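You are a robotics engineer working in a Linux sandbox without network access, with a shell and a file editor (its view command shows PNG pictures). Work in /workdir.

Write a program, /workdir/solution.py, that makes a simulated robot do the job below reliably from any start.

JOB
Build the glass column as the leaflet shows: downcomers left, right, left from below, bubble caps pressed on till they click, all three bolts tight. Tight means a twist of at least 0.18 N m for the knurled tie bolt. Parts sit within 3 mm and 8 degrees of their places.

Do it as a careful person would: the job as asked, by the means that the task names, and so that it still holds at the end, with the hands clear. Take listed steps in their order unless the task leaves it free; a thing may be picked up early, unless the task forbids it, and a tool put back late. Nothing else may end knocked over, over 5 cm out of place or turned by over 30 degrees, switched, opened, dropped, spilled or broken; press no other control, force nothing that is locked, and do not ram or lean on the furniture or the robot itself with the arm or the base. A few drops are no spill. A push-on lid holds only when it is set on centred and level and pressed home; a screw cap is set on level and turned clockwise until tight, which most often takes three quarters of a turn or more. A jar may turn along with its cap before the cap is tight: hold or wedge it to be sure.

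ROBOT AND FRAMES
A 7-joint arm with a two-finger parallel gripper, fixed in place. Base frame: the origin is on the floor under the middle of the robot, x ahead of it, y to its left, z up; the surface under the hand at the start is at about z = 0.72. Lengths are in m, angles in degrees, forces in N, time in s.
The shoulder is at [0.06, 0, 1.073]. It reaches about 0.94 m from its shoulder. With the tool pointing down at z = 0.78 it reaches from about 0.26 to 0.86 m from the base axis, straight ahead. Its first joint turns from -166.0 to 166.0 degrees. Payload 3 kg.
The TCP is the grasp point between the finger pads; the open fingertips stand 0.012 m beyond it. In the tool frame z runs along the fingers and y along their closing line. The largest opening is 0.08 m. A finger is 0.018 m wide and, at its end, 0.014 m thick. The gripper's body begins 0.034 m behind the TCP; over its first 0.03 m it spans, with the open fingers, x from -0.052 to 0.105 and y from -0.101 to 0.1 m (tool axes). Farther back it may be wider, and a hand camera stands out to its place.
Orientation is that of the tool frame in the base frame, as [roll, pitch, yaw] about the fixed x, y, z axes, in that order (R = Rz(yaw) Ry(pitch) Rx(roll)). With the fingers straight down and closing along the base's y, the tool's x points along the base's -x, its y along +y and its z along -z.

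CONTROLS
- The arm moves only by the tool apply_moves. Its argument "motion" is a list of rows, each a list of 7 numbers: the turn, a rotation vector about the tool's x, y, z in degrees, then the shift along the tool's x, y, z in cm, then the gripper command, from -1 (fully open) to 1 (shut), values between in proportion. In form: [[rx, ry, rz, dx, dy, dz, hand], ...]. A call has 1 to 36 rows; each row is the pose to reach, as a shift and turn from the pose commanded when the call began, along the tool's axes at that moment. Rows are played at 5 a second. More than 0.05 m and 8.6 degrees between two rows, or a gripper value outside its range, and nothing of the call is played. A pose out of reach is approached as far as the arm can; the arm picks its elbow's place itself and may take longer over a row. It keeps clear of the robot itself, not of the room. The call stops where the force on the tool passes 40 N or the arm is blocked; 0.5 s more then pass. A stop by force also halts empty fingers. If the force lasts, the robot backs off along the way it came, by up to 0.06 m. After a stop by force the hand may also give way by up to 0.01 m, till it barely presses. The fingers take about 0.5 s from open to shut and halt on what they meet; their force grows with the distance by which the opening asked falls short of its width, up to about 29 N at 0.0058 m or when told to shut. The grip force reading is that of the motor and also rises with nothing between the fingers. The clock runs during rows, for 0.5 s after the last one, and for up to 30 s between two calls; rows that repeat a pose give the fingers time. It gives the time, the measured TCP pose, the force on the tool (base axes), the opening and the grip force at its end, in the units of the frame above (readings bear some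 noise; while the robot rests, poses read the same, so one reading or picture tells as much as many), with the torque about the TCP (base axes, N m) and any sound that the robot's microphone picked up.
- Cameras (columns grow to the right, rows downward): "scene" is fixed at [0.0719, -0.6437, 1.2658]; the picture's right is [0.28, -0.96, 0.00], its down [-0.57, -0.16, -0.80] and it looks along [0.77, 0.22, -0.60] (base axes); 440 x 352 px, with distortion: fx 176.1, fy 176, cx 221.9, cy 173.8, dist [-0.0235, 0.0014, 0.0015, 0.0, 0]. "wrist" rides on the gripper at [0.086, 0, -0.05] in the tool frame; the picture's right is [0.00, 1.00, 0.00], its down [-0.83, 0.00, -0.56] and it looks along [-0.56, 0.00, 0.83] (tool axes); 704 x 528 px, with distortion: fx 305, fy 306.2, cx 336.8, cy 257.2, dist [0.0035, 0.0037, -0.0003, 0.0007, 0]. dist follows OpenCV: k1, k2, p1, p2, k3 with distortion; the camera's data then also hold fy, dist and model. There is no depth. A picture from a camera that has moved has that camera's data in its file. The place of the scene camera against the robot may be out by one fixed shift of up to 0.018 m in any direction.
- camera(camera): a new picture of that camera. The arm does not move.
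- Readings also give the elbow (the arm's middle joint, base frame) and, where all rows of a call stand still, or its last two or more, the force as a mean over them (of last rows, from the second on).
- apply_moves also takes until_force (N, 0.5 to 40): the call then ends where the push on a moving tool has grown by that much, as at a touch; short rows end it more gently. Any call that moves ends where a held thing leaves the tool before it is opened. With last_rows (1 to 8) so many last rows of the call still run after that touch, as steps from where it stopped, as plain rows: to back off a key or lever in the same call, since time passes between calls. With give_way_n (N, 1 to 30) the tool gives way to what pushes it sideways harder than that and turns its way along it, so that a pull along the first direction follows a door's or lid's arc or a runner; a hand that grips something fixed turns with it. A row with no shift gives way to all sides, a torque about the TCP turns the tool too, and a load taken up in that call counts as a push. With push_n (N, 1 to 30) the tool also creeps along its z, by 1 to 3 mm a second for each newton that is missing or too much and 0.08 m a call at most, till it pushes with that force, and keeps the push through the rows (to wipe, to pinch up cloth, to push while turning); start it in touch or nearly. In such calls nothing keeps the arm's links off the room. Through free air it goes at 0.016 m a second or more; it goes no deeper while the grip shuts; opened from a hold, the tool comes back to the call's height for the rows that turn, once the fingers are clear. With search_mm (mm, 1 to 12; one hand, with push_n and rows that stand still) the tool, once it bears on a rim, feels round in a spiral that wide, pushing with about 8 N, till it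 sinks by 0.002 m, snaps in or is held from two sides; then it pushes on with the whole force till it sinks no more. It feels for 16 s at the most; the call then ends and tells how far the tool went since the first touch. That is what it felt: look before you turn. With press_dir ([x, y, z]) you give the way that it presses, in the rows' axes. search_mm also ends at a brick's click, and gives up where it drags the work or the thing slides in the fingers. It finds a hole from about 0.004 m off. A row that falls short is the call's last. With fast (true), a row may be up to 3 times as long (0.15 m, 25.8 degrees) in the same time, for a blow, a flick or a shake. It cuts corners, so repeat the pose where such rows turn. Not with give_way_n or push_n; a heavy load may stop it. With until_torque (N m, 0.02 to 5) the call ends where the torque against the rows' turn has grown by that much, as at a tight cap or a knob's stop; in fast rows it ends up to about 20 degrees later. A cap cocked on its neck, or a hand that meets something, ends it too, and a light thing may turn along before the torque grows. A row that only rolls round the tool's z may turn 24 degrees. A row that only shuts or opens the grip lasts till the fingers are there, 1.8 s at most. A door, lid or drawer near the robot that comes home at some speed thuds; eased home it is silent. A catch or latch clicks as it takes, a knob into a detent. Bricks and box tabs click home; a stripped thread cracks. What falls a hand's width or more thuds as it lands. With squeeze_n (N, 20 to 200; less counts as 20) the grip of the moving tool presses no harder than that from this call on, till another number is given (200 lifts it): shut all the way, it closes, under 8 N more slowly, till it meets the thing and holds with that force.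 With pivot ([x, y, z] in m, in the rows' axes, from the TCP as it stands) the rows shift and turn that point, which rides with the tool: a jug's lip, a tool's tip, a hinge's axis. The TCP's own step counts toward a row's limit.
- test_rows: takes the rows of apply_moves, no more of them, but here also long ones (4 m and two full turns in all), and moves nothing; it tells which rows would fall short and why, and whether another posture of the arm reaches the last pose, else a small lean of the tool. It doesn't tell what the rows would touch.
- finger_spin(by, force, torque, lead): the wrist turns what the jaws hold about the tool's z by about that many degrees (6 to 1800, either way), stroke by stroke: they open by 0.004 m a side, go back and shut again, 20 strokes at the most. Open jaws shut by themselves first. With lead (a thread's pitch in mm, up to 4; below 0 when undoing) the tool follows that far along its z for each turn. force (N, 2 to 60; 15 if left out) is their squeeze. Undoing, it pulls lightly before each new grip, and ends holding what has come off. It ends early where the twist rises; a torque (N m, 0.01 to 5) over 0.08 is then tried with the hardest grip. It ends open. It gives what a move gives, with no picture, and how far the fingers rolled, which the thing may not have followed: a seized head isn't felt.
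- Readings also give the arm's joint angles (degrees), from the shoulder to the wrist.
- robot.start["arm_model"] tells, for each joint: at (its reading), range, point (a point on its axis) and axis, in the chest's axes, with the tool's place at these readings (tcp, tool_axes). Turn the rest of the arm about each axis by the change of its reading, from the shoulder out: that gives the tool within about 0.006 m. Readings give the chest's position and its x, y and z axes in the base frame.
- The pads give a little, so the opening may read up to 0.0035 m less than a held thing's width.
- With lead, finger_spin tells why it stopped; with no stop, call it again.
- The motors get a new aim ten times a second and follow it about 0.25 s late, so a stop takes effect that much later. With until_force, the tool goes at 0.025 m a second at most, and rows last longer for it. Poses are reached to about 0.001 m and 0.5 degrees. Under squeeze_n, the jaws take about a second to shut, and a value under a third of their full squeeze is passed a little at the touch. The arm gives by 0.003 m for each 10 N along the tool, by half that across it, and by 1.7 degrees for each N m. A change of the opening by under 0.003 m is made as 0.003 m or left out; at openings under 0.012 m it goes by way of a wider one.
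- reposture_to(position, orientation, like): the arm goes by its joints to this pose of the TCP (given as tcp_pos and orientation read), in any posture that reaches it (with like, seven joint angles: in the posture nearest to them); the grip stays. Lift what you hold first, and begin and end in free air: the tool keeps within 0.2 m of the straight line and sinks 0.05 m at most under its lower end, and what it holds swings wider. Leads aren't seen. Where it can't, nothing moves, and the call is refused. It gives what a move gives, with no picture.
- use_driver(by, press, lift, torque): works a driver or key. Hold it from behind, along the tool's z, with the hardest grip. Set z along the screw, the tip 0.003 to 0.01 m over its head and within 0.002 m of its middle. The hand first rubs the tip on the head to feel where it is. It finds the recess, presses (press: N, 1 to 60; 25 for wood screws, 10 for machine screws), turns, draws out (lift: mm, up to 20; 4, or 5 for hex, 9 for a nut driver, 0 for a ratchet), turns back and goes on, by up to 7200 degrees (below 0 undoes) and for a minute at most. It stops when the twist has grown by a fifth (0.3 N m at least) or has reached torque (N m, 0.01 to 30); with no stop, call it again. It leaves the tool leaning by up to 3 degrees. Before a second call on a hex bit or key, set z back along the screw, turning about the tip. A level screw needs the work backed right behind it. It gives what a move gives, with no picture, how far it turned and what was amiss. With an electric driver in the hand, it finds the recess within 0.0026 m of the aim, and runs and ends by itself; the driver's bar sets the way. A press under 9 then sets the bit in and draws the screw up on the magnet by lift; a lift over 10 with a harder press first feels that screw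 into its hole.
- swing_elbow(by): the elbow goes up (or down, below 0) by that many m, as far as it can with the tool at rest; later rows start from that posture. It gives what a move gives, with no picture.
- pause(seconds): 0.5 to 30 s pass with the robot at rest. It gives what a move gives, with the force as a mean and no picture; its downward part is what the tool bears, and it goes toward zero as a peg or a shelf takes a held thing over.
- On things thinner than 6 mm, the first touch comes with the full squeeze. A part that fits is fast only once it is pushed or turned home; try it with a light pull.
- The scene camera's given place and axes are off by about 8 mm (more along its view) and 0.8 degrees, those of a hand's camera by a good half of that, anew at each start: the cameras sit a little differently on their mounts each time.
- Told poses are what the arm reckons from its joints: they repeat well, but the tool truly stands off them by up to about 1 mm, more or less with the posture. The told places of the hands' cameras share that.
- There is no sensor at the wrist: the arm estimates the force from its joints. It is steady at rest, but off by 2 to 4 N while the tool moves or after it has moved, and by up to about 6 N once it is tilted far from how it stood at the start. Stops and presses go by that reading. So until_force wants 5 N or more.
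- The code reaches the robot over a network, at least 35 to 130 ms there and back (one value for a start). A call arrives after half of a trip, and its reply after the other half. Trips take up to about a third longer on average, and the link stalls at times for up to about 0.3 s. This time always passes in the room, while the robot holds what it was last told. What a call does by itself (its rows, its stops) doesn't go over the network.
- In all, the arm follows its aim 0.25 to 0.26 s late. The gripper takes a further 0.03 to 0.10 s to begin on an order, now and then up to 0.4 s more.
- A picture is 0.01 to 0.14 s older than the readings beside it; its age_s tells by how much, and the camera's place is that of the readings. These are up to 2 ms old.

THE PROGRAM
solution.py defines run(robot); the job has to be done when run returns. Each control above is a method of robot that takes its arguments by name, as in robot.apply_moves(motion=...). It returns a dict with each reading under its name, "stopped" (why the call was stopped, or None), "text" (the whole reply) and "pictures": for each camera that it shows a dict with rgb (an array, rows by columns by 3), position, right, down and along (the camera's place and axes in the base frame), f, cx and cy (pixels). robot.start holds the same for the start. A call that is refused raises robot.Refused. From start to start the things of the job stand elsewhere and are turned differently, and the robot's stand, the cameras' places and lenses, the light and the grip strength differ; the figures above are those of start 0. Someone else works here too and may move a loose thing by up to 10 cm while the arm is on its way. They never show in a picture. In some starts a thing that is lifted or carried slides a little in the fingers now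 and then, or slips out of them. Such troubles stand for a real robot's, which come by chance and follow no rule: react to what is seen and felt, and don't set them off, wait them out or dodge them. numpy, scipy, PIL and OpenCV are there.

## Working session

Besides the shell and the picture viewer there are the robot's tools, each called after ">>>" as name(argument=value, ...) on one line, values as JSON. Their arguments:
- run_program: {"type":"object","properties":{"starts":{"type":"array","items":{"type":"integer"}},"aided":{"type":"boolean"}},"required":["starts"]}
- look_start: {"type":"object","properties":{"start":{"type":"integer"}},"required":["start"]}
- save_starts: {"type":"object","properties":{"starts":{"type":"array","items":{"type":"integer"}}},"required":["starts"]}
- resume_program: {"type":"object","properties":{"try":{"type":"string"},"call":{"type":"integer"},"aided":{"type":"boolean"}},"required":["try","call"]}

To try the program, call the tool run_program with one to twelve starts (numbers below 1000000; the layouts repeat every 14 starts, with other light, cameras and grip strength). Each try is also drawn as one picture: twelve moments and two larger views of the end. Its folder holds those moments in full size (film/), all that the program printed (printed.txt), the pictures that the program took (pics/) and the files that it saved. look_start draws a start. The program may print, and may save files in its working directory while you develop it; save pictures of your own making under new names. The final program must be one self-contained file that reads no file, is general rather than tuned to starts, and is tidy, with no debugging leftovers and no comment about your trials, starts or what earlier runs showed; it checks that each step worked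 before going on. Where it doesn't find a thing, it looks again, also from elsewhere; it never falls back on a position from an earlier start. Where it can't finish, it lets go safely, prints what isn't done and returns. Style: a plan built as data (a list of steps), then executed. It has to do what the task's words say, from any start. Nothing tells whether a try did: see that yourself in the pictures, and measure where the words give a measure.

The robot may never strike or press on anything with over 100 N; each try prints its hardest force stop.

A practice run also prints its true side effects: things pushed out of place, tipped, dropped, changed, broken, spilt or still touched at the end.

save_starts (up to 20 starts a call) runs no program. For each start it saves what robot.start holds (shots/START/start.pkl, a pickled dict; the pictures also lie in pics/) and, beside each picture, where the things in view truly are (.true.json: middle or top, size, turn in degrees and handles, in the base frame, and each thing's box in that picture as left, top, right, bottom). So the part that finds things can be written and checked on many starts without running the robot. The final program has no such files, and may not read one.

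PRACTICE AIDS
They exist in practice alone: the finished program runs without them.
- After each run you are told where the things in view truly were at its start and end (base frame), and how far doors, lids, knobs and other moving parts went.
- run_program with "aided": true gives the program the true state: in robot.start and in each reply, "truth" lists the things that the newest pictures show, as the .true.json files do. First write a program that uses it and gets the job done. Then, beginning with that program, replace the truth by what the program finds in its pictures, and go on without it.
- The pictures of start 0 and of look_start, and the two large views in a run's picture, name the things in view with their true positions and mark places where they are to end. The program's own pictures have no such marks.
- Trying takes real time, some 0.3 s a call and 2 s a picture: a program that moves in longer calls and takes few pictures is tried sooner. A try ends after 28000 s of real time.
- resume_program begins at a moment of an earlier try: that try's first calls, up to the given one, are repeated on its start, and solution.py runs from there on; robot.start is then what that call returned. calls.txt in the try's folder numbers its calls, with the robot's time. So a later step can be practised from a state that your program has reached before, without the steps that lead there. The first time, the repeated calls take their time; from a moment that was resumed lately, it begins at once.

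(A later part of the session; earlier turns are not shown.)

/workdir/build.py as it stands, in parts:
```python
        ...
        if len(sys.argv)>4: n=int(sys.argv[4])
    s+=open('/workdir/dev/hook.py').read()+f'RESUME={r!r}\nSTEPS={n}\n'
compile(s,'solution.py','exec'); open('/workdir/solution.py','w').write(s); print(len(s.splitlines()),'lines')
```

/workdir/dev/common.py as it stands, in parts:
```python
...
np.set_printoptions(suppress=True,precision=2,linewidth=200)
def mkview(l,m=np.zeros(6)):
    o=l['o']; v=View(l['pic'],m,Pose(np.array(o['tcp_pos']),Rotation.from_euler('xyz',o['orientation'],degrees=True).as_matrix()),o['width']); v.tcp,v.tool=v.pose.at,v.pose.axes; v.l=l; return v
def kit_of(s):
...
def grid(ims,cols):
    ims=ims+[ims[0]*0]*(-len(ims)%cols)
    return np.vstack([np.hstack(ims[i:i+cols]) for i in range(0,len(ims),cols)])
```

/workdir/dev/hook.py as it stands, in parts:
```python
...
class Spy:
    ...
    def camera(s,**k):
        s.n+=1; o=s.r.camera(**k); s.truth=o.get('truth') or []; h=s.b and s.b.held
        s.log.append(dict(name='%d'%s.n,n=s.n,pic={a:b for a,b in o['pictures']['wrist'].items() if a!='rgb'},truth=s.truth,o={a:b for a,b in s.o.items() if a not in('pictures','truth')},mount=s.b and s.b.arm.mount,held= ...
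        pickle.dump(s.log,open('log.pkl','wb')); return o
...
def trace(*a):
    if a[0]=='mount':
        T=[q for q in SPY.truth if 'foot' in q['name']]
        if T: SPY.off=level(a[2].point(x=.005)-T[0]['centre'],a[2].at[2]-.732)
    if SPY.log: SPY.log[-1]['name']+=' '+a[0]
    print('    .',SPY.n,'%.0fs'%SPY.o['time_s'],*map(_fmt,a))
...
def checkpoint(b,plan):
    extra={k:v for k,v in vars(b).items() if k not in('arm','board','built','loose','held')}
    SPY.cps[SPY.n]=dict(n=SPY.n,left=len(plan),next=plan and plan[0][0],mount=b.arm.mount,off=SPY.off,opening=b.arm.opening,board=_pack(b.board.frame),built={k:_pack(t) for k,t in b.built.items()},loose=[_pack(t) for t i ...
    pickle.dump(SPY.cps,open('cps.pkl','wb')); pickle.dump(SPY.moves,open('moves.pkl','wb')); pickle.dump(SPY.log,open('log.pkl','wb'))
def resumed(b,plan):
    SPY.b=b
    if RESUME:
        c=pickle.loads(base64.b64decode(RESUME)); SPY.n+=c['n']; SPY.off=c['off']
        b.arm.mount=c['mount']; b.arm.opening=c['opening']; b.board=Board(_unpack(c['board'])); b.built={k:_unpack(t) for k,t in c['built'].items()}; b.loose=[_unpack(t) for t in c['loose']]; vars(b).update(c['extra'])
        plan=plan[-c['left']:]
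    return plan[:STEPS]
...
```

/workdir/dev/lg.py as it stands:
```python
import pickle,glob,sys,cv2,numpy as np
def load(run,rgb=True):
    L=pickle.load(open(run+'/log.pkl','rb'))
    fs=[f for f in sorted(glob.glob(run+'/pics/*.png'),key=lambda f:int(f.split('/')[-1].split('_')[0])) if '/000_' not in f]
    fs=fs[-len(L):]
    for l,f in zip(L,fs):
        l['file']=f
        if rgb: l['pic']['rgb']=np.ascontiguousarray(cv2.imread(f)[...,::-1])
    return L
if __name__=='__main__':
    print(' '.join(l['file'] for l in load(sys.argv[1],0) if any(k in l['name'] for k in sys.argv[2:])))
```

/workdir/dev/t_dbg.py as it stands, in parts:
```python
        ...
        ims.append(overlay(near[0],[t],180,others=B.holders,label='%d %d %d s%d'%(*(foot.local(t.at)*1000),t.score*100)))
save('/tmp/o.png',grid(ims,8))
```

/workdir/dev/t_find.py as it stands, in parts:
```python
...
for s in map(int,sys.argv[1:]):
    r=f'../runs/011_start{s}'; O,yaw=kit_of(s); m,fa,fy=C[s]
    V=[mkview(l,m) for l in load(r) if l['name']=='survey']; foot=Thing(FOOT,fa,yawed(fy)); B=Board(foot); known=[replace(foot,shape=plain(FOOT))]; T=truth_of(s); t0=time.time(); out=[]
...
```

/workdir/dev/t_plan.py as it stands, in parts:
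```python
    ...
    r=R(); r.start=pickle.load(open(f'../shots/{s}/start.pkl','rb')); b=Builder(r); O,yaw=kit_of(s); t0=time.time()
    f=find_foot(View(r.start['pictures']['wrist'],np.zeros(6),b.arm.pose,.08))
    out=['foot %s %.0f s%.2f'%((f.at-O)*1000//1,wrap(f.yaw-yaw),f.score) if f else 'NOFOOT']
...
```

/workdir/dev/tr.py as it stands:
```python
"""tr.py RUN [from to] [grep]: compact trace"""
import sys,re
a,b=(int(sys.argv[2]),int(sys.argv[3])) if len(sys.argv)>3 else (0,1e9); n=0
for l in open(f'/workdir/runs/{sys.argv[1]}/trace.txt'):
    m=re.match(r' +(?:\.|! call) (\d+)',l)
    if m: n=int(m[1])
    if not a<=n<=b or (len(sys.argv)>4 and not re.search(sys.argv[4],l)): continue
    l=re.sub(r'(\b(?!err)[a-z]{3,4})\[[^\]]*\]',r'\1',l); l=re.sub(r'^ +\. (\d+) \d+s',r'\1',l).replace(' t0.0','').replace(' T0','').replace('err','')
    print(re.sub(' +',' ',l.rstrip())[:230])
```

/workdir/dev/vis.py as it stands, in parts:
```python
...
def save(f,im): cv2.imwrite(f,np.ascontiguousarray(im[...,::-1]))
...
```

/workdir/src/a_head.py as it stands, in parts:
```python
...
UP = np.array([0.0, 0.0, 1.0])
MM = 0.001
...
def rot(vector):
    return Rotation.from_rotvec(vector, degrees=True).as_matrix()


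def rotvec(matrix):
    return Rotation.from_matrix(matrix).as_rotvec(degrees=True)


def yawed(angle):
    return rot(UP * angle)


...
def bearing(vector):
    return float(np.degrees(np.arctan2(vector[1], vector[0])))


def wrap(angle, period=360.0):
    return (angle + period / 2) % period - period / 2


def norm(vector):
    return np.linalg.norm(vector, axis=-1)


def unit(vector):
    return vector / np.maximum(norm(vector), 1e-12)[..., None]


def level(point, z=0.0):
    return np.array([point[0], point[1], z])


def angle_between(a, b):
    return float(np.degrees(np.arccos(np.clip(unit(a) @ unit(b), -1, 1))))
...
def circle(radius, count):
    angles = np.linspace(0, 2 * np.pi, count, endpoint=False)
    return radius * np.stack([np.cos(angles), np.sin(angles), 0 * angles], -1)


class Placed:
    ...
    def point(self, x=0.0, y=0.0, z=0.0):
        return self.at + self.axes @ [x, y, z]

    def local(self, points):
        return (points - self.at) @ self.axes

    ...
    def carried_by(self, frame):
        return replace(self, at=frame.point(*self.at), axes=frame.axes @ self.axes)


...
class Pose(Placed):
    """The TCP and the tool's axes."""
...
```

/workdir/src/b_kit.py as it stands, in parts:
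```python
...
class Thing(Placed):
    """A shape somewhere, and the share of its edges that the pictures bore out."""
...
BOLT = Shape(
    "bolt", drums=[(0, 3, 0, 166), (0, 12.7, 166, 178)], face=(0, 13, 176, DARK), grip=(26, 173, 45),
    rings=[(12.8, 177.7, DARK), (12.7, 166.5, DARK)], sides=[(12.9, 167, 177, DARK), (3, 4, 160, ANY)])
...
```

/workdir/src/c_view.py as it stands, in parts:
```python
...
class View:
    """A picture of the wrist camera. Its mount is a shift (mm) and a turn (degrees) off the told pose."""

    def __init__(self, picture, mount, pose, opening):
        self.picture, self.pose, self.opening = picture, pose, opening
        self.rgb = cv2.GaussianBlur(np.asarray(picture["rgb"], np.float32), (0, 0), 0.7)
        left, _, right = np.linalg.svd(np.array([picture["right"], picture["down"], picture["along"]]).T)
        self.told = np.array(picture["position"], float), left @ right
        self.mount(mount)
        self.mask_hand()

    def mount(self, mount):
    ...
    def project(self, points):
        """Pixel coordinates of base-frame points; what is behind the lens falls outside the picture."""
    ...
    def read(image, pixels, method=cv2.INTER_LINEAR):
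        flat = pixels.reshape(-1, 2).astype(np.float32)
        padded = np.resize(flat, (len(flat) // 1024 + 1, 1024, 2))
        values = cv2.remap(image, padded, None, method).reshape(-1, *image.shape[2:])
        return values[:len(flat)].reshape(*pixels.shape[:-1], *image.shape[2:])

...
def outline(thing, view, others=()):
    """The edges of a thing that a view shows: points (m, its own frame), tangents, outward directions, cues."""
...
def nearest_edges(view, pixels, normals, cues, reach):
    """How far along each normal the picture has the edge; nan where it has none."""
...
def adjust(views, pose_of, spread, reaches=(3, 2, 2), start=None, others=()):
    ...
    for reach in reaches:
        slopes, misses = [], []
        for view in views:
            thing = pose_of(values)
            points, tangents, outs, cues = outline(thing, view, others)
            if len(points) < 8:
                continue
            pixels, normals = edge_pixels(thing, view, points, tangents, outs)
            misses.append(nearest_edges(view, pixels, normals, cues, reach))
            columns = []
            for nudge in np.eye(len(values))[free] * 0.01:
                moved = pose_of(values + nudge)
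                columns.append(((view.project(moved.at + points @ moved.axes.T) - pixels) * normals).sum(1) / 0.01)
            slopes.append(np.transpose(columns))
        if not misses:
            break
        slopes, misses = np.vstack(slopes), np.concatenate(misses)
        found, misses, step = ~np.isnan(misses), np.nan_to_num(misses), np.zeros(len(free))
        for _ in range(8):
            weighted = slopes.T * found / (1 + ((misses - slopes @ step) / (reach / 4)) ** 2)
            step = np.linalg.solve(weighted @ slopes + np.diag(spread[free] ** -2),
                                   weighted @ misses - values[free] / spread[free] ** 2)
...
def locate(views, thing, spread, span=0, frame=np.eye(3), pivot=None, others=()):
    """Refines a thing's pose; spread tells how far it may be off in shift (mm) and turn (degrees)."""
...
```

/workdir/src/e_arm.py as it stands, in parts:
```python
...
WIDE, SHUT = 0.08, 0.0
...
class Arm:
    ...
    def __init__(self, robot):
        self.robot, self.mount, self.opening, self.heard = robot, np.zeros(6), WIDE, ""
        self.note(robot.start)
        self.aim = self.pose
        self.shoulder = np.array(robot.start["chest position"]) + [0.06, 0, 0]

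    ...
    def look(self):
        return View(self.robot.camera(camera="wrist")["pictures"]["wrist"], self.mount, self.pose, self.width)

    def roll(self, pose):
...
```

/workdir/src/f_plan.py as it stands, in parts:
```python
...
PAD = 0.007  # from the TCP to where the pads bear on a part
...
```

```bash
cd /workdir && cat > dev/mv.py <<'E'
import sys,pickle,numpy as np
for n,k,o in pickle.load(open(f'/workdir/runs/{sys.argv[1]}/moves.pkl','rb')):
    if int(sys.argv[2])<=n<=int(sys.argv[3]):
        m=k.pop('motion'); print(n,len(m),np.round(m[-1],2).tolist(),k or '',(np.array(o['tcp_pos'])*1000).round(1).tolist(),o['orientation'],'F',o['wrist_force'],'w',o['width'],(o['stopped'] or '')[11:40],o.get('heard',''),*([o['joint angles'],o['elbow']] if len(sys.argv)>4 else []))
E
cat > dev/pc.py <<'E'
"""pc.py RUN size n[:dz_mm:half_px] ... crops around the TCP of the pictures of those calls"""
from common import *
ims=[]; size=int(sys.argv[1])
for a in sys.argv[2:]:
    if 'start' in a: L=load('../runs/'+a,0); continue
    n,dz,h=(list(map(float,a.split(':')))+[30,120])[:3] if ':' in a else (int(a),30,120)
    l=[l for l in L if l['n']<=n][-1]; l['pic']['rgb']=np.ascontiguousarray(cv2.imread(l['file'])[...,::-1]); v=mkview(l,l['mount'])
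    c=v.project(v.tcp-UP*dz*MM) if h<260 else np.array([352,264]); s=size/2/h
    M=np.array([[-s,0,size/2+s*c[0]],[0,-s,size/2+s*c[1]]]); im=cv2.warpAffine(v.picture['rgb'],M,(size,size),flags=cv2.INTER_CUBIC)
    if l['held']:
        t=Thing(globals()[l['held'][0].upper()],*l['held'][1:]).carried_by(v.pose)
        for p in v.project(t.at+outline(t,v)[0][::2]@t.axes.T)@M[:,:2].T+M[:,2]: cv2.circle(im,(int(p[0]*16),int(p[1]*16)),14,(0,255,0),-1,cv2.LINE_AA,4)
    cv2.putText(im,l['name'][:24],(3,14),0,.45,(255,0,255)); ims.append(im)
save('/tmp/o.png',grid(ims,min(len(ims),1440//size)))
E
python dev/mv.py 013_start12 96 100 | sed 's/, /,/g'; python dev/mv.py 013_start12 339 340| sed 's/, /,/g'; python dev/tr.py 013_start12 30 345 'in hand|way' | sed 's/in hand [a-z]* s[0-9]*/H/' | awk 'NR<14||NR>50'; cd dev; python pc.py 360 013_start12 90:45:60 97:20:90 327:40:110 338:20:200
```

```text
96 10 [-0.67,7.03,-0.05,-12.6,-1.83,-3.85,1.0]  [641.2,111.8,830.3] [-179.8,0.2,-90.2] F [0.6,-0.7,0.7] w 0.0196  
98 2 [-0.06,0.03,-0.06,-0.01,-0.01,0.8,1.0]  [641.6,112.2,824.7] [-179.7,0.3,-90.1] F [-1.2,-1.3,4.4] w 0.0196  
99 11 [0.0,0.0,0.0,0.0,-0.0,1.9,1.0] {'until_force': 8} [642.8,111.5,822.6] [-179.8,0.2,-90.2] F [-0.1,-0.8,1.3] w 0.0196 row 4: the force on the tool  
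100 2 [0.0,0.0,0.0,-0.0,0.0,-0.77,1.0]  [641.8,112.0,830.0] [-179.8,0.2,-90.2] F [0.1,0.2,-0.3] w 0.0196  
339 2 [-0.03,0.01,-0.05,0.02,0.0,0.8,1.0]  [645.5,110.8,930.6] [-179.9,0.5,-150.3] F [0.9,1.0,-2.5] w 0.0262  
340 7 [0.0,0.0,0.0,0.01,0.0,1.0,1.0] {'until_force': 8} [645.7,111.1,927.2] [179.9,0.7,-150.2] F [0.4,0.2,-2.7] w 0.0262 row 6: the force on the tool  
35 way 0.54 h45 l0 h30 l-0
40 H t0.3 [0.9,-0.2,0.5]; glas s25 t0.3 [0.9,-0.2,0.5]; glas s37 t0.2 [-0.9,-2.0,1.9];
42 H t0.3 [-0.0,-0.1,0.4] T1; glas s27 t0.3 [-0.0,-0.1,0.4] T1; glas s31 t0.3 [2.7,1.4,-1.8] T1;
54 way 0.14 h75 l0 h75 l-0
59 H t0.1 [-0.4,-0.3,-0.0] T1 y90/90; plat s20 t0.1 [-0.4,-0.4,-0.0] T1 y90/90; plat s34 t1.3 [0.1,1.2,-1.9] T1 y90/90;
61 H t0.1 [0.2,-0.8,0.6] T1 y90/90; plat s21 t0.1 [0.3,-0.8,0.6] T1 y90/90; plat s34 t1.3 [0.7,0.8,-1.1] T1 y90/90;
72 way 2.06 h75 l0 h90 l-0
77 H t0.1 [-0.4,-0.6,0.6]; down s41 t0.1 [-0.3,-0.6,0.6]; down s45 t0.2 [-0.4,-1.0,0.8];
79 H t0.2 [-0.5,-1.2,0.2]; down s52 t0.2 [-0.4,-1.2,0.2]; down s50 t0.5 [-0.4,-2.4,0.7];
90 way 4.41 h90 l7 h90 l-0
95 H t7.0 [-0.1,-1.0,-0.6]; cap s12 t7.0 [-0.1,-1.0,-0.6]; cap s33 t6.9 [-0.1,-4.7,3.1];
97 H t0.2 [0.2,-4.7,4.3] T7; cap s13 t0.2 [0.2,-4.7,4.3] T7; cap s20 t0.7 [0.2,-5.6,2.4] T7;
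101 H t0.2 [-0.2,-5.5,4.0] T7; cap s8 t0.2 [-0.2,-5.5,4.0] T7; cap s23 t2.1 [-0.2,-4.3,2.4] T7;
336 H t0.1 [-0.8,-0.3,0.8] y-0/-90; flan s22 t0.1 [-0.8,-0.3,0.8] y-0/-90; flan s56 t0.6 [-3.5,-1.8,2.3] y-0/-90;
338 H t0.1 [-2.6,-2.0,2.1] T1 y-0/-90; flan s55 t0.1 [-2.7,-2.0,2.1] T1 y-0/-90; flan s54 t0.5 [-2.8,-2.1,2.2] T1 y-0/-90;
342 H t0.3 [-2.6,-2.5,0.8] T3 y-0/-89; flan s19 t0.3 [-2.6,-2.5,0.8] T3 y-0/-89; flan s56 t1.4 [-2.3,-2.4,1.9] T3 y-0/-89;
```

View /tmp/o.png

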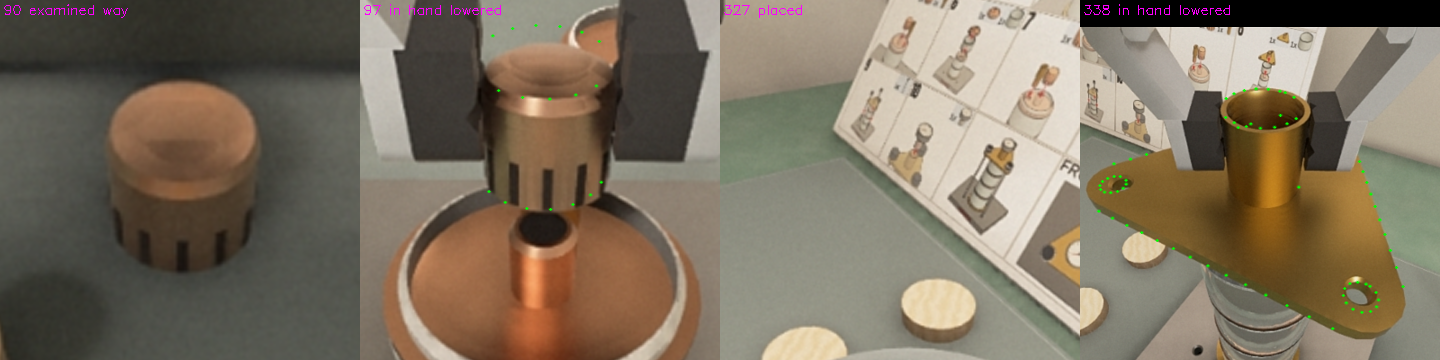

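```bash
cd /workdir && python - <<'E'
s=open('src/c_view.py').read()
s=s.replace('''            misses.append(nearest_edges(view, pixels, normals, cues, reach))
''','''            grain = max(1.0, view.picture["f"] * 0.55 * MM / norm(thing.top - view.eye))
            misses.append(nearest_edges(view, pixels, normals, cues, reach * grain) / grain)
''').replace("slopes.append(np.transpose(columns))","slopes.append(np.transpose(columns) / grain)")
open('src/c_view.py','w').write(s)
s=open('dev/hook.py').read()
s=s.replace('''        T=[q for q in SPY.truth if 'foot' in q['name']]
        if T: SPY.off=level(a[2].point(x=.005)-T[0]['centre'],a[2].at[2]-.732)
''','''        SPY.off=min((a[2].at-level(p,.732) for p in [[.64,.11]]+[yawed(-45)@[.64,y,0] for y in(.16,.11,.01)]),key=norm); a+=(SPY.off*1000,)
''')
open('dev/hook.py','w').write(s)
E
grep -h mount runs/013*/trace.txt | cut -c1-130; cd dev; cat > t_held.py <<'E'
from common import *
for r in sys.argv[1:]:
    L=load('../runs/'+r,0); out=[]
    for p,l in zip(L,L[1:]):
        if l['held'] and not p['held']:
            l['pic']['rgb']=np.ascontiguousarray(cv2.imread(l['file'])[...,::-1]); v=mkview(l,l['mount'])
            t=Thing(globals()[l['held'][0].upper()],*l['held'][1:]).carried_by(v.pose)
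            if t.tilt>2 : continue
            pad=v.pose.point(z=PAD); sight=unit((pad if t.shape is BOLT else t.middle)-v.eye); up=unit(np.cross(v.tool[:,1],sight)); F=np.array([up,np.cross(sight,up),sight]).T
            f=locate([v],t,[2,2,0,0,0,0],2,F)
            out.append('%s h%d %.1f,%.1f s%d'%(t.shape.name[:2],wrap(bearing(v.tool[:,1])-90),*((f.at-t.at)@F*1000)[:2],f.score*100))
    print(r,' | '.join(out))
E
python t_held.py 013_start12 013_start0 013_start1 013_start9
```

```text
    . 13 19s mount [-0.    2.82 -5.4  -0.07 -0.07  0.71] foot[564.8,-338.6,732.7] s89 t0.0;
    . 13 20s mount [ 1.73  3.36 -1.96 -0.32  0.06  0.02] foot[639.6,109.1,733.4] s89 t0.0 err[0.0,0.0,0.5] T0 y-0/-90;
    . 13 20s mount [ 1.88 -1.72  6.99 -0.1  -0.21 -0.13] foot[640.7,109.1,732.3] s89 t0.0;
    . 13 19s mount [ 0.21 -2.8   9.46 -0.26  0.09  0.01] foot[457.5,-445.7,733.1] s88 t0.0;
013_start12 gl h45 0.1,-1.3 s62 | pl h75 0.6,-1.1 s84 | do h74 0.0,-0.8 s98 | gl h164 -0.3,0.5 s78 | pl h59 -0.4,-1.4 s82 | do h44 -0.7,-1.2 s84 | gl h45 0.1,-1.4 s54 | pl h44 -0.0,-1.2 s84 | do h-15 0.3,-0.5 s94 | gl h29 -0.5,-1.3 s65 | fl h29 -0.0,-1.2 s91 | fl h61 0.0,-1.2 s93 | bo h30 -0.0,-0.8 s94 | bo h74 0.3,-0.6 s88
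013_start0 gl h30 0.3,1.4 s56 | pl h30 0.3,0.9 s85 | do h14 -0.6,0.6 s98 | ca h-14 -0.4,0.6 s74 | gl h45 -0.1,1.1 s60 | pl h29 0.1,1.0 s83 | do h0 -0.1,0.3 s92 | ca h0 -0.4,0.5 s64
013_start1 gl h75 0.4,0.3 s85 | pl h59 -0.1,-0.4 s87 | do h60 0.2,-0.2 s100 | ca h0 -0.0,-1.2 s70 | gl h-14 -0.8,-1.7 s68 | pl h59 -0.5,-0.3 s82 | do h74 0.1,-0.2 s100 | ca h179 0.1,1.1 s64 | gl h-75 -0.2,-0.7 s83 | pl h0 -0.1,-1.2 s83 | do h60 -0.4,-0.3 s100 | ca h59 -0.8,-0.3 s68 | gl h-150 -0.1,0.5 s74 | fl h45 0.3,-0.5 s93 | fl h29 0.3,-1.1 s91 | bo h14 0.1,-0.6 s95 | bo h75 -0.1,0.4 s98
013_start9 th h-15 -0.2,-0.5 s90 | gl h0 0.7,0.1 s76 | pl h14 -0.0,0.4 s87 | do h30 0.3,0.6 s96 | ca h0 -0.4,0.0 s75 | gl h90 0.6,1.2 s70 | pl h14 -0.1,0.3 s83 | do h29 -0.5,0.8 s100 | ca h-14 -0.5,-0.7 s75 | gl h14 0.7,0.5 s60 | pl h0 0.2,0.2 s84 | do h-15 0.5,-0.4 s100 | ca h0 -0.2,0.1 s75
```

```bash
cd /workdir/dev; python - <<'E'
from common import *
for r in ('013_start12','013_start0'):
    L=load('../runs/'+r,0)
    for l in L[:9:2]+L[20:70:12]:
        o=l['o']; R=Rotation.from_euler('xyz',o['orientation'],degrees=True).as_matrix(); p=l['pic']; d=np.array(p['position'])-o['tcp_pos']
        C=np.array([p['right'],p['down'],p['along']]).T
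        print(r[4:],'h%d'%wrap(bearing(R[:,1])-90),d@R*1000,(d-R@[.086,0,-.05])*1000,rotvec(R.T@C),p.get('age_s'))
print(p)
E
```

```text
start12 h0 [ 85.4   -0.99 -50.7 ] [ 0.6  -0.99  0.7 ] [-26.85 -26.86  87.2 ] 0.022
start12 h0 [ 85.39  -0.7  -50.85] [ 0.61 -0.7   0.85] [-26.8  -26.86  87.12] 0.029
start12 h89 [ 87.03  -0.59 -50.96] [ 0.59 -1.04  0.95] [-26.78 -26.87  87.2 ] 0.03
start12 h160 [ 87.53   0.7  -51.01] [ 0.91 -1.07  1.37] [-26.73 -26.84  87.19] 0.037
start12 h159 [ 87.43   0.92 -50.93] [ 0.76 -1.25  1.27] [-26.75 -26.81  87.18] 0.018
start12 h-142 [ 86.48   1.16 -50.96] [ 1.07 -0.64  0.97] [-26.78 -26.79  87.15] 0.028
start12 h90 [ 87.09  -1.02 -50.48] [ 1.03 -1.1   0.46] [-26.78 -26.8   87.19] 0.046
start12 h89 [ 86.82  -0.88 -50.8 ] [ 0.88 -0.83  0.8 ] [-26.83 -26.82  87.16] 0.041
start12 h59 [ 86.38  -1.23 -51.21] [ 0.89 -0.94  1.2 ] [-26.75 -26.82  87.12] 0.023
start12 h179 [ 86.89   0.8  -51.1 ] [ 0.72 -0.8   1.21] [-26.76 -26.82  87.17] 0.032
start0 h0 [ 86.7    1.04 -51.2 ] [-0.7   1.04  1.2 ] [-26.73 -26.83  87.22] 0.021
start0 h-44 [ 86.93  -0.13 -51.05] [-0.76  0.55  1.05] [-26.89 -26.84  87.11] 0.048
start0 h45 [ 86.23   1.02 -51.  ] [-0.88  0.55  1.  ] [-26.76 -26.84  87.21] 0.029
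start0 h115 [ 85.7    0.59 -51.04] [-0.78  0.26  0.92] [-26.79 -26.85  87.19] 0.025
start0 h114 [ 85.64   0.65 -51.15] [-0.86  0.31  1.02] [-26.79 -26.8   87.17] 0.02
start0 h-44 [ 87.33   0.07 -50.75] [-0.73  0.82  1.07] [-26.84 -26.78  87.2 ] 0.042
start0 h30 [ 86.68   0.86 -50.95] [-1.02  0.39  0.95] [-26.81 -26.84  87.18] 0.034
start0 h-14 [ 87.28   0.36 -50.95] [-1.14  0.68  0.95] [-26.78 -26.82  87.08] 0.025
start0 h-45 [ 87.46  -0.41 -50.41] [-1.21  0.64  0.77] [-26.86 -26.79  87.15] 0.041
start0 h30 [ 86.83   0.95 -51.05] [-1.2   0.4   1.05] [-26.77 -26.88  87.12] 0.029
{'position': array([ 0.49, -0.38,  0.93]), 'right': array([-0.5 ,  0.86, -0.  ]), 'down': array([0.71, 0.41, 0.56]), 'along': array([ 0.49,  0.28, -0.83]), 'f': 305.0, 'cx': 336.8, 'cy': 257.2, 'fy': 306.2, 'dist': array([ 0.,  0., -0.,  0.,  0.]), 'model': 'radial', 'age_s': 0.029}
```

```bash
cd /workdir; python - <<'E'
s=open('src/c_view.py').read()
s=s.replace('''    """A picture of the wrist camera. Its mount is a shift (mm) and a turn (degrees) off the told pose."""

    def __init__(self, picture, mount, pose, opening):''','''    """A picture of the wrist camera, whose mount is a shift (mm) and a turn (degrees) off its place (lens) on the tool."""

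    def __init__(self, picture, lens, mount, pose, opening):''').replace('np.array(picture["position"], float), left @ right','pose.point(*lens), left @ right')
open('src/c_view.py','w').write(s)
s=open('src/e_arm.py').read()
s=s.replace('''        return View(self.robot.camera(camera="wrist")["pictures"]["wrist"], self.mount, self.pose, self.width)
''','''        picture = self.robot.camera(camera="wrist")["pictures"]["wrist"]
        if self.lens is None:
            self.lens = self.pose.local(np.array(picture["position"]))
        return View(picture, self.lens, self.mount, self.pose, self.width)
''').replace('''        self.robot, self.mount, self.opening, self.heard = robot, np.zeros(6), WIDE, ""
''','''        self.robot, self.opening, self.heard = robot, WIDE, ""
        self.lens, self.mount = None, np.zeros(6)
''')
open('src/e_arm.py','w').write(s)
s=open('dev/common.py').read().replace("View(l['pic'],m,","View(l['pic'],LENS if l.get('lens') is None else l['lens'],m,").replace("def mkview","LENS=np.array([.086,0,-.05])\ndef mkview")
open('dev/common.py','w').write(s)
s=open('dev/hook.py').read().replace("mount=s.b and s.b.arm.mount,","mount=s.b and s.b.arm.mount,lens=s.b.arm.lens,").replace("mount=b.arm.mount,off","mount=b.arm.mount,lens=b.arm.lens,off").replace("b.arm.mount=c['mount'];","b.arm.mount=c['mount']; b.arm.lens=c['lens'];")
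open('dev/hook.py','w').write(s)
E
sed -i "s/View(r.start\['pictures'\]\['wrist'\],np/View(r.start['pictures']['wrist'],LENS,np/" dev/t_plan.py
cat > dev/slides.py <<'E'
"""true pose of the held part in the tool frame at each in-hand picture"""
from common import *
for r in sys.argv[1:]:
    L=load('../runs/'+r,0); out=[]; first=None
    for l in L:
        if not l['held']: first=None; continue
        o=l['o']; R=Rotation.from_euler('xyz',o['orientation'],degrees=True).as_matrix(); p=np.array(o['tcp_pos']); sh=globals()[l['held'][0].upper()]
        c=Thing(sh,*l['held'][1:]).carried_by(Pose(p,R)).middle
        T=[q for q in l['truth'] if l['held'][0] in q['name'] and norm(c-q['centre'])<.04]
        if not T: continue
        q=min(T,key=lambda q:norm(c-q['centre'])); d=(q['centre']-p)@R*1000
        if first is None: first=d; k=0
        k+=1
        if norm(d-first)>1.5 and k<=2: out.append('%d %s %s T%d'%(l['n'],sh.name,(d-first).round(1),q['tilt']))
    print(r,out)
E
cd dev; python slides.py 013_start12 013_start0 013_start1 013_start9; python mv.py 013_start9 229 234; python tr.py 013_start9 232 275 'exam|way|^  [a-z]'; python mv.py 013_start1 362 366;  python tr.py 013_start1 366 405 'exam|way|^  [a-z]'; python tr.py 013_start9 300 345;  python tr.py 013_start9 30 48;
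```

```text
013_start12 []
013_start0 []
013_start1 []
013_start9 ['299 cap [-0.7 -0.9  3.4] T0']
229 8 [0.0, 0.0, 0.0, 0.0, -0.0, 3.0, 0.45] {'until_force': 8} [669.5, -417.4, 765.9] [179.9, -0.1, 179.6] F [0.0, -0.9, -0.2] w 0.0216  
230 2 [0.0, 0.0, 0.0, 0.0, 0.0, 0.0, 1.0]  [669.5, -417.4, 765.8] [179.9, -0.1, 179.6] F [-0.5, -0.7, 0.0] w 0.0111  
231 4 [0.0, 0.0, 0.0, -0.0, 0.0, -2.5, 1.0]  [669.9, -417.6, 791.3] [179.9, -0.1, 179.6] F [0.5, 0.1, -1.6] w 0.0 row 4: the held thing left th 
232 2 [0.0, 0.0, 0.0, 0.0, 0.0, 0.0, 0.45]  [669.9, -417.5, 791.3] [179.9, -0.1, 179.6] F [0.5, 0.1, -1.5] w 0.0219  
233 4 [0.0, 0.0, 0.0, 0.01, 0.01, -3.5, 0.45]  [670.0, -417.7, 826.8] [179.9, -0.1, 179.6] F [0.6, 0.7, -1.7] w 0.0219  
234 5 [0.0, 0.0, 0.0, 0.03, 0.03, -15.66, -1.0]  [669.5, -417.6, 983.4] [179.8, -0.2, 179.6] F [1.7, -1.3, -0.5] w 0.0801  
255 examined plat s79 [-2.2,-0.4,1.2] y45/45;
255 way 0.10 h-0 l0 h-0 l-0
274 examined down s97 [-2.2,0.7,1.1];
274 way 1.86 h-15 l-0 h44 l-0
362 2 [0.0, 0.0, 0.0, 0.0, 0.0, 0.0, 1.0]  [634.8, -235.6, 772.1] [179.9, 0.0, -134.9] F [-2.1, -0.9, 2.4] w 0.0255  
363 4 [0.0, 0.0, 0.0, -0.0, 0.0, -2.5, 1.0]  [634.7, -235.5, 796.9] [179.7, -0.1, -134.9] F [-0.1, -1.5, -3.4] w 0.0255  
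365 18 [0.09, -0.03, 0.04, -24.78, 24.06, -14.5, 1.0]  [634.7, -235.5, 912.3] [179.8, 0.0, -134.9] F [-0.9, -1.1, 1.3] w 0.0 row 4: the held thing left th 
366 2 [0.0, 0.0, 0.0, 0.0, 0.0, 0.0, 0.08]  [634.8, -235.6, 912.2] [179.8, -0.1, -134.9] F [-0.7, -1.0, 1.5] w 0.0369  
389 examined flan s91 [-0.1,0.5,0.4] y0/-90;
389 way 0.05 h30 l0 h30 l-0
301 lowered [ 0.22 -0.47 12.27] [ 0.9 -0.4 1.7]
303 in hand cap s33 t0.1 [-0.1,-0.3,-1.0] T10; cap s16 t0.1 [-0.1,-0.3,-1.0] T10; cap s39 t0.1 [2.3,2.1,-1.3] T10;
305 lowered [ 0.35 -0. 11.2 ] [-0.3 0.6 0.4]
307 in hand cap s39 t0.1 [1.9,2.4,-1.0] T11; cap s31 t0.1 [1.9,2.4,-1.0] T11; cap s34 t0.3 [1.8,2.3,-1.2] T11;
309 lowered [ 0.65 -1.1 9.4 ] [-0.9 0.4 0.5]
311 in hand cap s39 t0.1 [2.0,2.0,-1.8] T21; cap s13 t0.1 [2.0,2.0,-1.8] T21; cap s38 t0.6 [3.6,3.5,-1.9] T21;
313 lowered [ 0.89 -0.58 9.73] [0.1 1.6 4.3]
315 in hand cap s38 t0.2 [3.2,3.4,-1.5] T21; cap s18 t0.2 [3.2,3.5,-1.5] T21; cap s34 t0.5 [4.5,4.7,-2.1] T21;
317 lowered [ 0.99 -0.68 8.83] [ 0.1 -0.8 0. ]
319 in hand cap s38 t0.2 [3.2,3.2,-2.1] T25; cap s31 t0.2 [3.2,3.2,-2.1] T25; cap s31 t0.7 [4.8,4.8,-3.0] T25;
321 lowered [ 0.69 -0.58 7.33] [-2.1 -0.5 2. ]
323 in hand cap s38 t0.2 [3.2,3.0,-1.8] T35; cap s26 t0.2 [3.2,3.0,-1.8] T35; cap s39 t1.1 [4.8,4.6,-2.3] T35;
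325 lowered [ 0.59 -0.68 4.83] [-1.3 0. 3. ]
326 pressed [-0.11 -0.28 -0.3 ] [-0.2 -0.8 4.1]
327 pressed [-0.11 -0.38 -0.4 ] [-0.5 -1. 5.5]
328 pressed [-0.21 -0.48 -0.6 ] [ 0.4 -0.2 9.3]
329 pressed [-0.21 -0.58 -0.7 ] [ 0.1 0.2 11.1]
330 pressed [-0.31 -0.58 -0.8 ] [-0.3 -1. 14.4]
331 NO SNAP
336 placed cap s18 [-3.3,-2.6,-13.1] T43; [-4.01 -5.64 -5.88] -0.00
fit glass 4
340 examined glas s65 t18.5 [-1.0,-0.8,2.4] T18;
340 way inf None None
344 examined glas s85 t18.3 [-1.7,0.0,1.7] T18;
31 survey 17 flan s88 t0.2 [-8.2,21.6,1.4] y75/-135; plat s70 t2.2 [-1.8,-0.7,2.5] y45/45; plat s69 t2.6 [-2.4,-0.1,2.4] y-135/-135; plat s64 t1.9 [-3.0,-1.0,1.4] y46/45; bolt s83 t0.1 [-62.1,-60.2,3.4] y-0/-135; bolt s80 t3.9 [2.
make room to take the thermometer
35 examined ther s93 [-1.8,0.1,1.2] y5/156;
41 in hand ther s93 t0.1 [-2.5,1.0,0.3] y-0/151; ther s39 t0.1 [-2.5,0.9,0.3] y-0/151; ther s70 t1.3 [-1.4,0.6,0.5] y-0/151;
43 lowered [ 0.41 -0.42 0.52] [1.1 1. 0.8]
fit glass 1
```

```bash
cd /workdir/dev; python - <<'E'
from common import *
S=np.array([.06,0,1.073])
def ik(p,R):
    z=R[:,2]; back=p-.207*z; f=unit(level(back-S))
    for _ in range(6):
        e=unit(f-z*(f@z)); w=back-.088*e; d=norm(w-S); line=unit(w-S)
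        a=np.degrees(np.arccos(min(1,(d*d+.3928**2-.3266**2)/(2*d*.3928))))-12.1
        f=rot(unit(np.cross(UP,line))*a)@line
    return w,angle_between(f,z),np.degrees(np.arctan2(R[:,1]@e,-R[:,0]@e))
for r,ns in (('013_start0',(6,33,35,70,110,150)),('013_start1',(40,100,272,340,363)),('013_start9',(230,340))):
    for n,k,o in pickle.load(open(f'../runs/{r}/moves.pkl','rb')):
        if n in ns or (n-1 in ns and n-1!=last):
            R=Rotation.from_euler('xyz',o['orientation'],degrees=True).as_matrix(); w,q6,q7=ik(np.array(o['tcp_pos']),R)
            print(r[4:],n,o['tcp_pos'],np.round(o['joint angles']).astype(int),'pred q6 %d q7 %d'%(q6,q7),'elbow side %.2f'%((o['elbow']-S)@unit(np.cross(UP,w-S))))
        last=n
E
python mv.py 013_start1 271 275; python mv.py 013_start0 354 355 j; python tr.py 013_start0 40 72 | cut -c1-120; ls ../runs/013_start1/film; python pc.py 480 013_start1 271:0:352 013_start0 66:0:352 013_start9 344:0:352
```

```text
start0 7 [0.5507, -0.3542, 0.8272] [  7  41 -44 112  41  43  62] pred q6 58 q7 88 elbow side 0.13
start0 33 [0.2924, -0.3866, 0.8016] [  22  -77 -118  147 -164   32 -104] pred q6 16 q7 21 elbow side -0.32
start0 35 [0.3276, -0.3524, 0.7872] [  15  -99 -124  151 -164   45 -125] pred q6 15 q7 13 elbow side -0.31
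start0 71 [0.565, -0.3389, 0.7887] [  94  -58 -124  108  -63   52  -12] pred q6 55 q7 -48 elbow side -0.19
start0 110 [0.5763, -0.3254, 0.8078] [  93  -59 -120  108  -64   56  -41] pred q6 57 q7 -77 elbow side -0.20
start0 151 [0.7924, -0.0655, 0.9735] [ 150  -70 -113   42  -52  103   38] pred q6 117 q7 24 elbow side -0.05
start1 41 [0.639, 0.1079, 0.8003] [ 21  31  -9 122  24  22 -54] pred q6 44 q7 -40 elbow side 0.03
start1 100 [0.6408, 0.11, 0.8108] [ 19  31  -8 118   7  32 -84] pred q6 55 q7 -78 elbow side 0.02
start1 272 [0.7455, -0.0108, 0.7848] [  10   44  -10  109    3    7 -164] pred q6 31 q7 -157 elbow side 0.03
start1 340 [0.7656, 0.4922, 0.7982] [  34   71    1   56   -7   25 -170] pred q6 48 q7 -173 elbow side -0.00
start1 363 [0.6347, -0.2355, 0.7969] [ 14  45 -38 108  41  42 -93] pred q6 58 q7 -67 elbow side 0.12
start9 230 [0.6695, -0.4174, 0.7658] [-33  58  -2  74   2  48 -35] pred q6 72 q7 -34 elbow side 0.00
start9 341 [0.7985, -0.2364, 0.821] [ -31   52   12   90  -42    7 -148] pred q6 26 q7 -179 elbow side -0.05
271 24 [-20.98, 13.37, -146.35, -5.58, 0.39, -13.92, 0.25]  [746.8, -10.1, 940.0] [179.1, -4.9, -108.0] F [0.2, -0.3, 1.7] w 0.03  
272 18 [22.39, 13.68, -90.66, -1.3, -0.16, 15.46, 0.25]  [745.5, -10.8, 784.8] [-179.8, -22.0, -15.2] F [0.5, 0.2, 1.9] w 0.03  
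273 7 [-0.04, -0.0, -0.06, -1.12, 0.0, 2.78, 0.25] {'until_force': 8} [747.8, -10.7, 759.4] [-179.6, -22.4, -15.3] F [1.7, -1.9, 1.4] w 0.03  
274 2 [0.0, 0.0, 0.0, 0.0, 0.0, 0.0, 1.0]  [747.0, -9.5, 763.1] [-179.7, -22.3, -15.2] F [-0.7, -1.0, 3.2] w 0.0 row 2: the force on the tool  
275 2 [0.0, 0.0, 0.0, 0.0, 0.0, 0.0, 0.25]  [747.1, -9.4, 762.4] [-179.7, -22.3, -15.2] F [0.4, -0.3, 0.8] w 0.03  
355 11 [1.29, -16.61, -14.92, -17.74, -3.76, 12.36, 0.0]  [387.1, -667.4, 863.3] [179.4, 4.8, 149.9] F [0.1, -0.2, 4.3] w 0.0399 row 11: the force on the tool  [72.5, -75.3, -108.6, 76.1, -69.6, 71.5, -6.5] [0.0409, -0.321, 1.128]
59 survey 18 flan s77 t0.2 [-5.8,23.0,1.3] y75/-135; plat s64 t0.7 [-0.6,0.7,1.2] y-135/-135; plat s62 t0.7 [-1.3,1.2,2.
63 examined glas s88 [-0.7,1.3,1.4];
63 way 0.39 h30 l-0 h15 l-0
68 in hand glas s88 t0.1 [-0.4,0.3,1.5]; glas s18 t0.1 [-0.4,0.3,1.5]; glas s33 t0.3 [1.5,1.4,-0.3];
70 in hand glas s88 t0.1 [0.3,0.4,1.4]; glas s25 t0.1 [0.3,0.4,1.4]; glas s38 t0.2 [2.4,1.0,-0.8];
72 lowered [ 0.84 -0.38 0.57] [-0.3 -0.7 3.6]
00_0s.png
01_25s.png
02_78s.png
03_102s.png
04_147s.png
05_185s.png
06_258s.png
07_319s.png
08_445s.png
09_562s.png
10_732s.png
11_798s.png
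```

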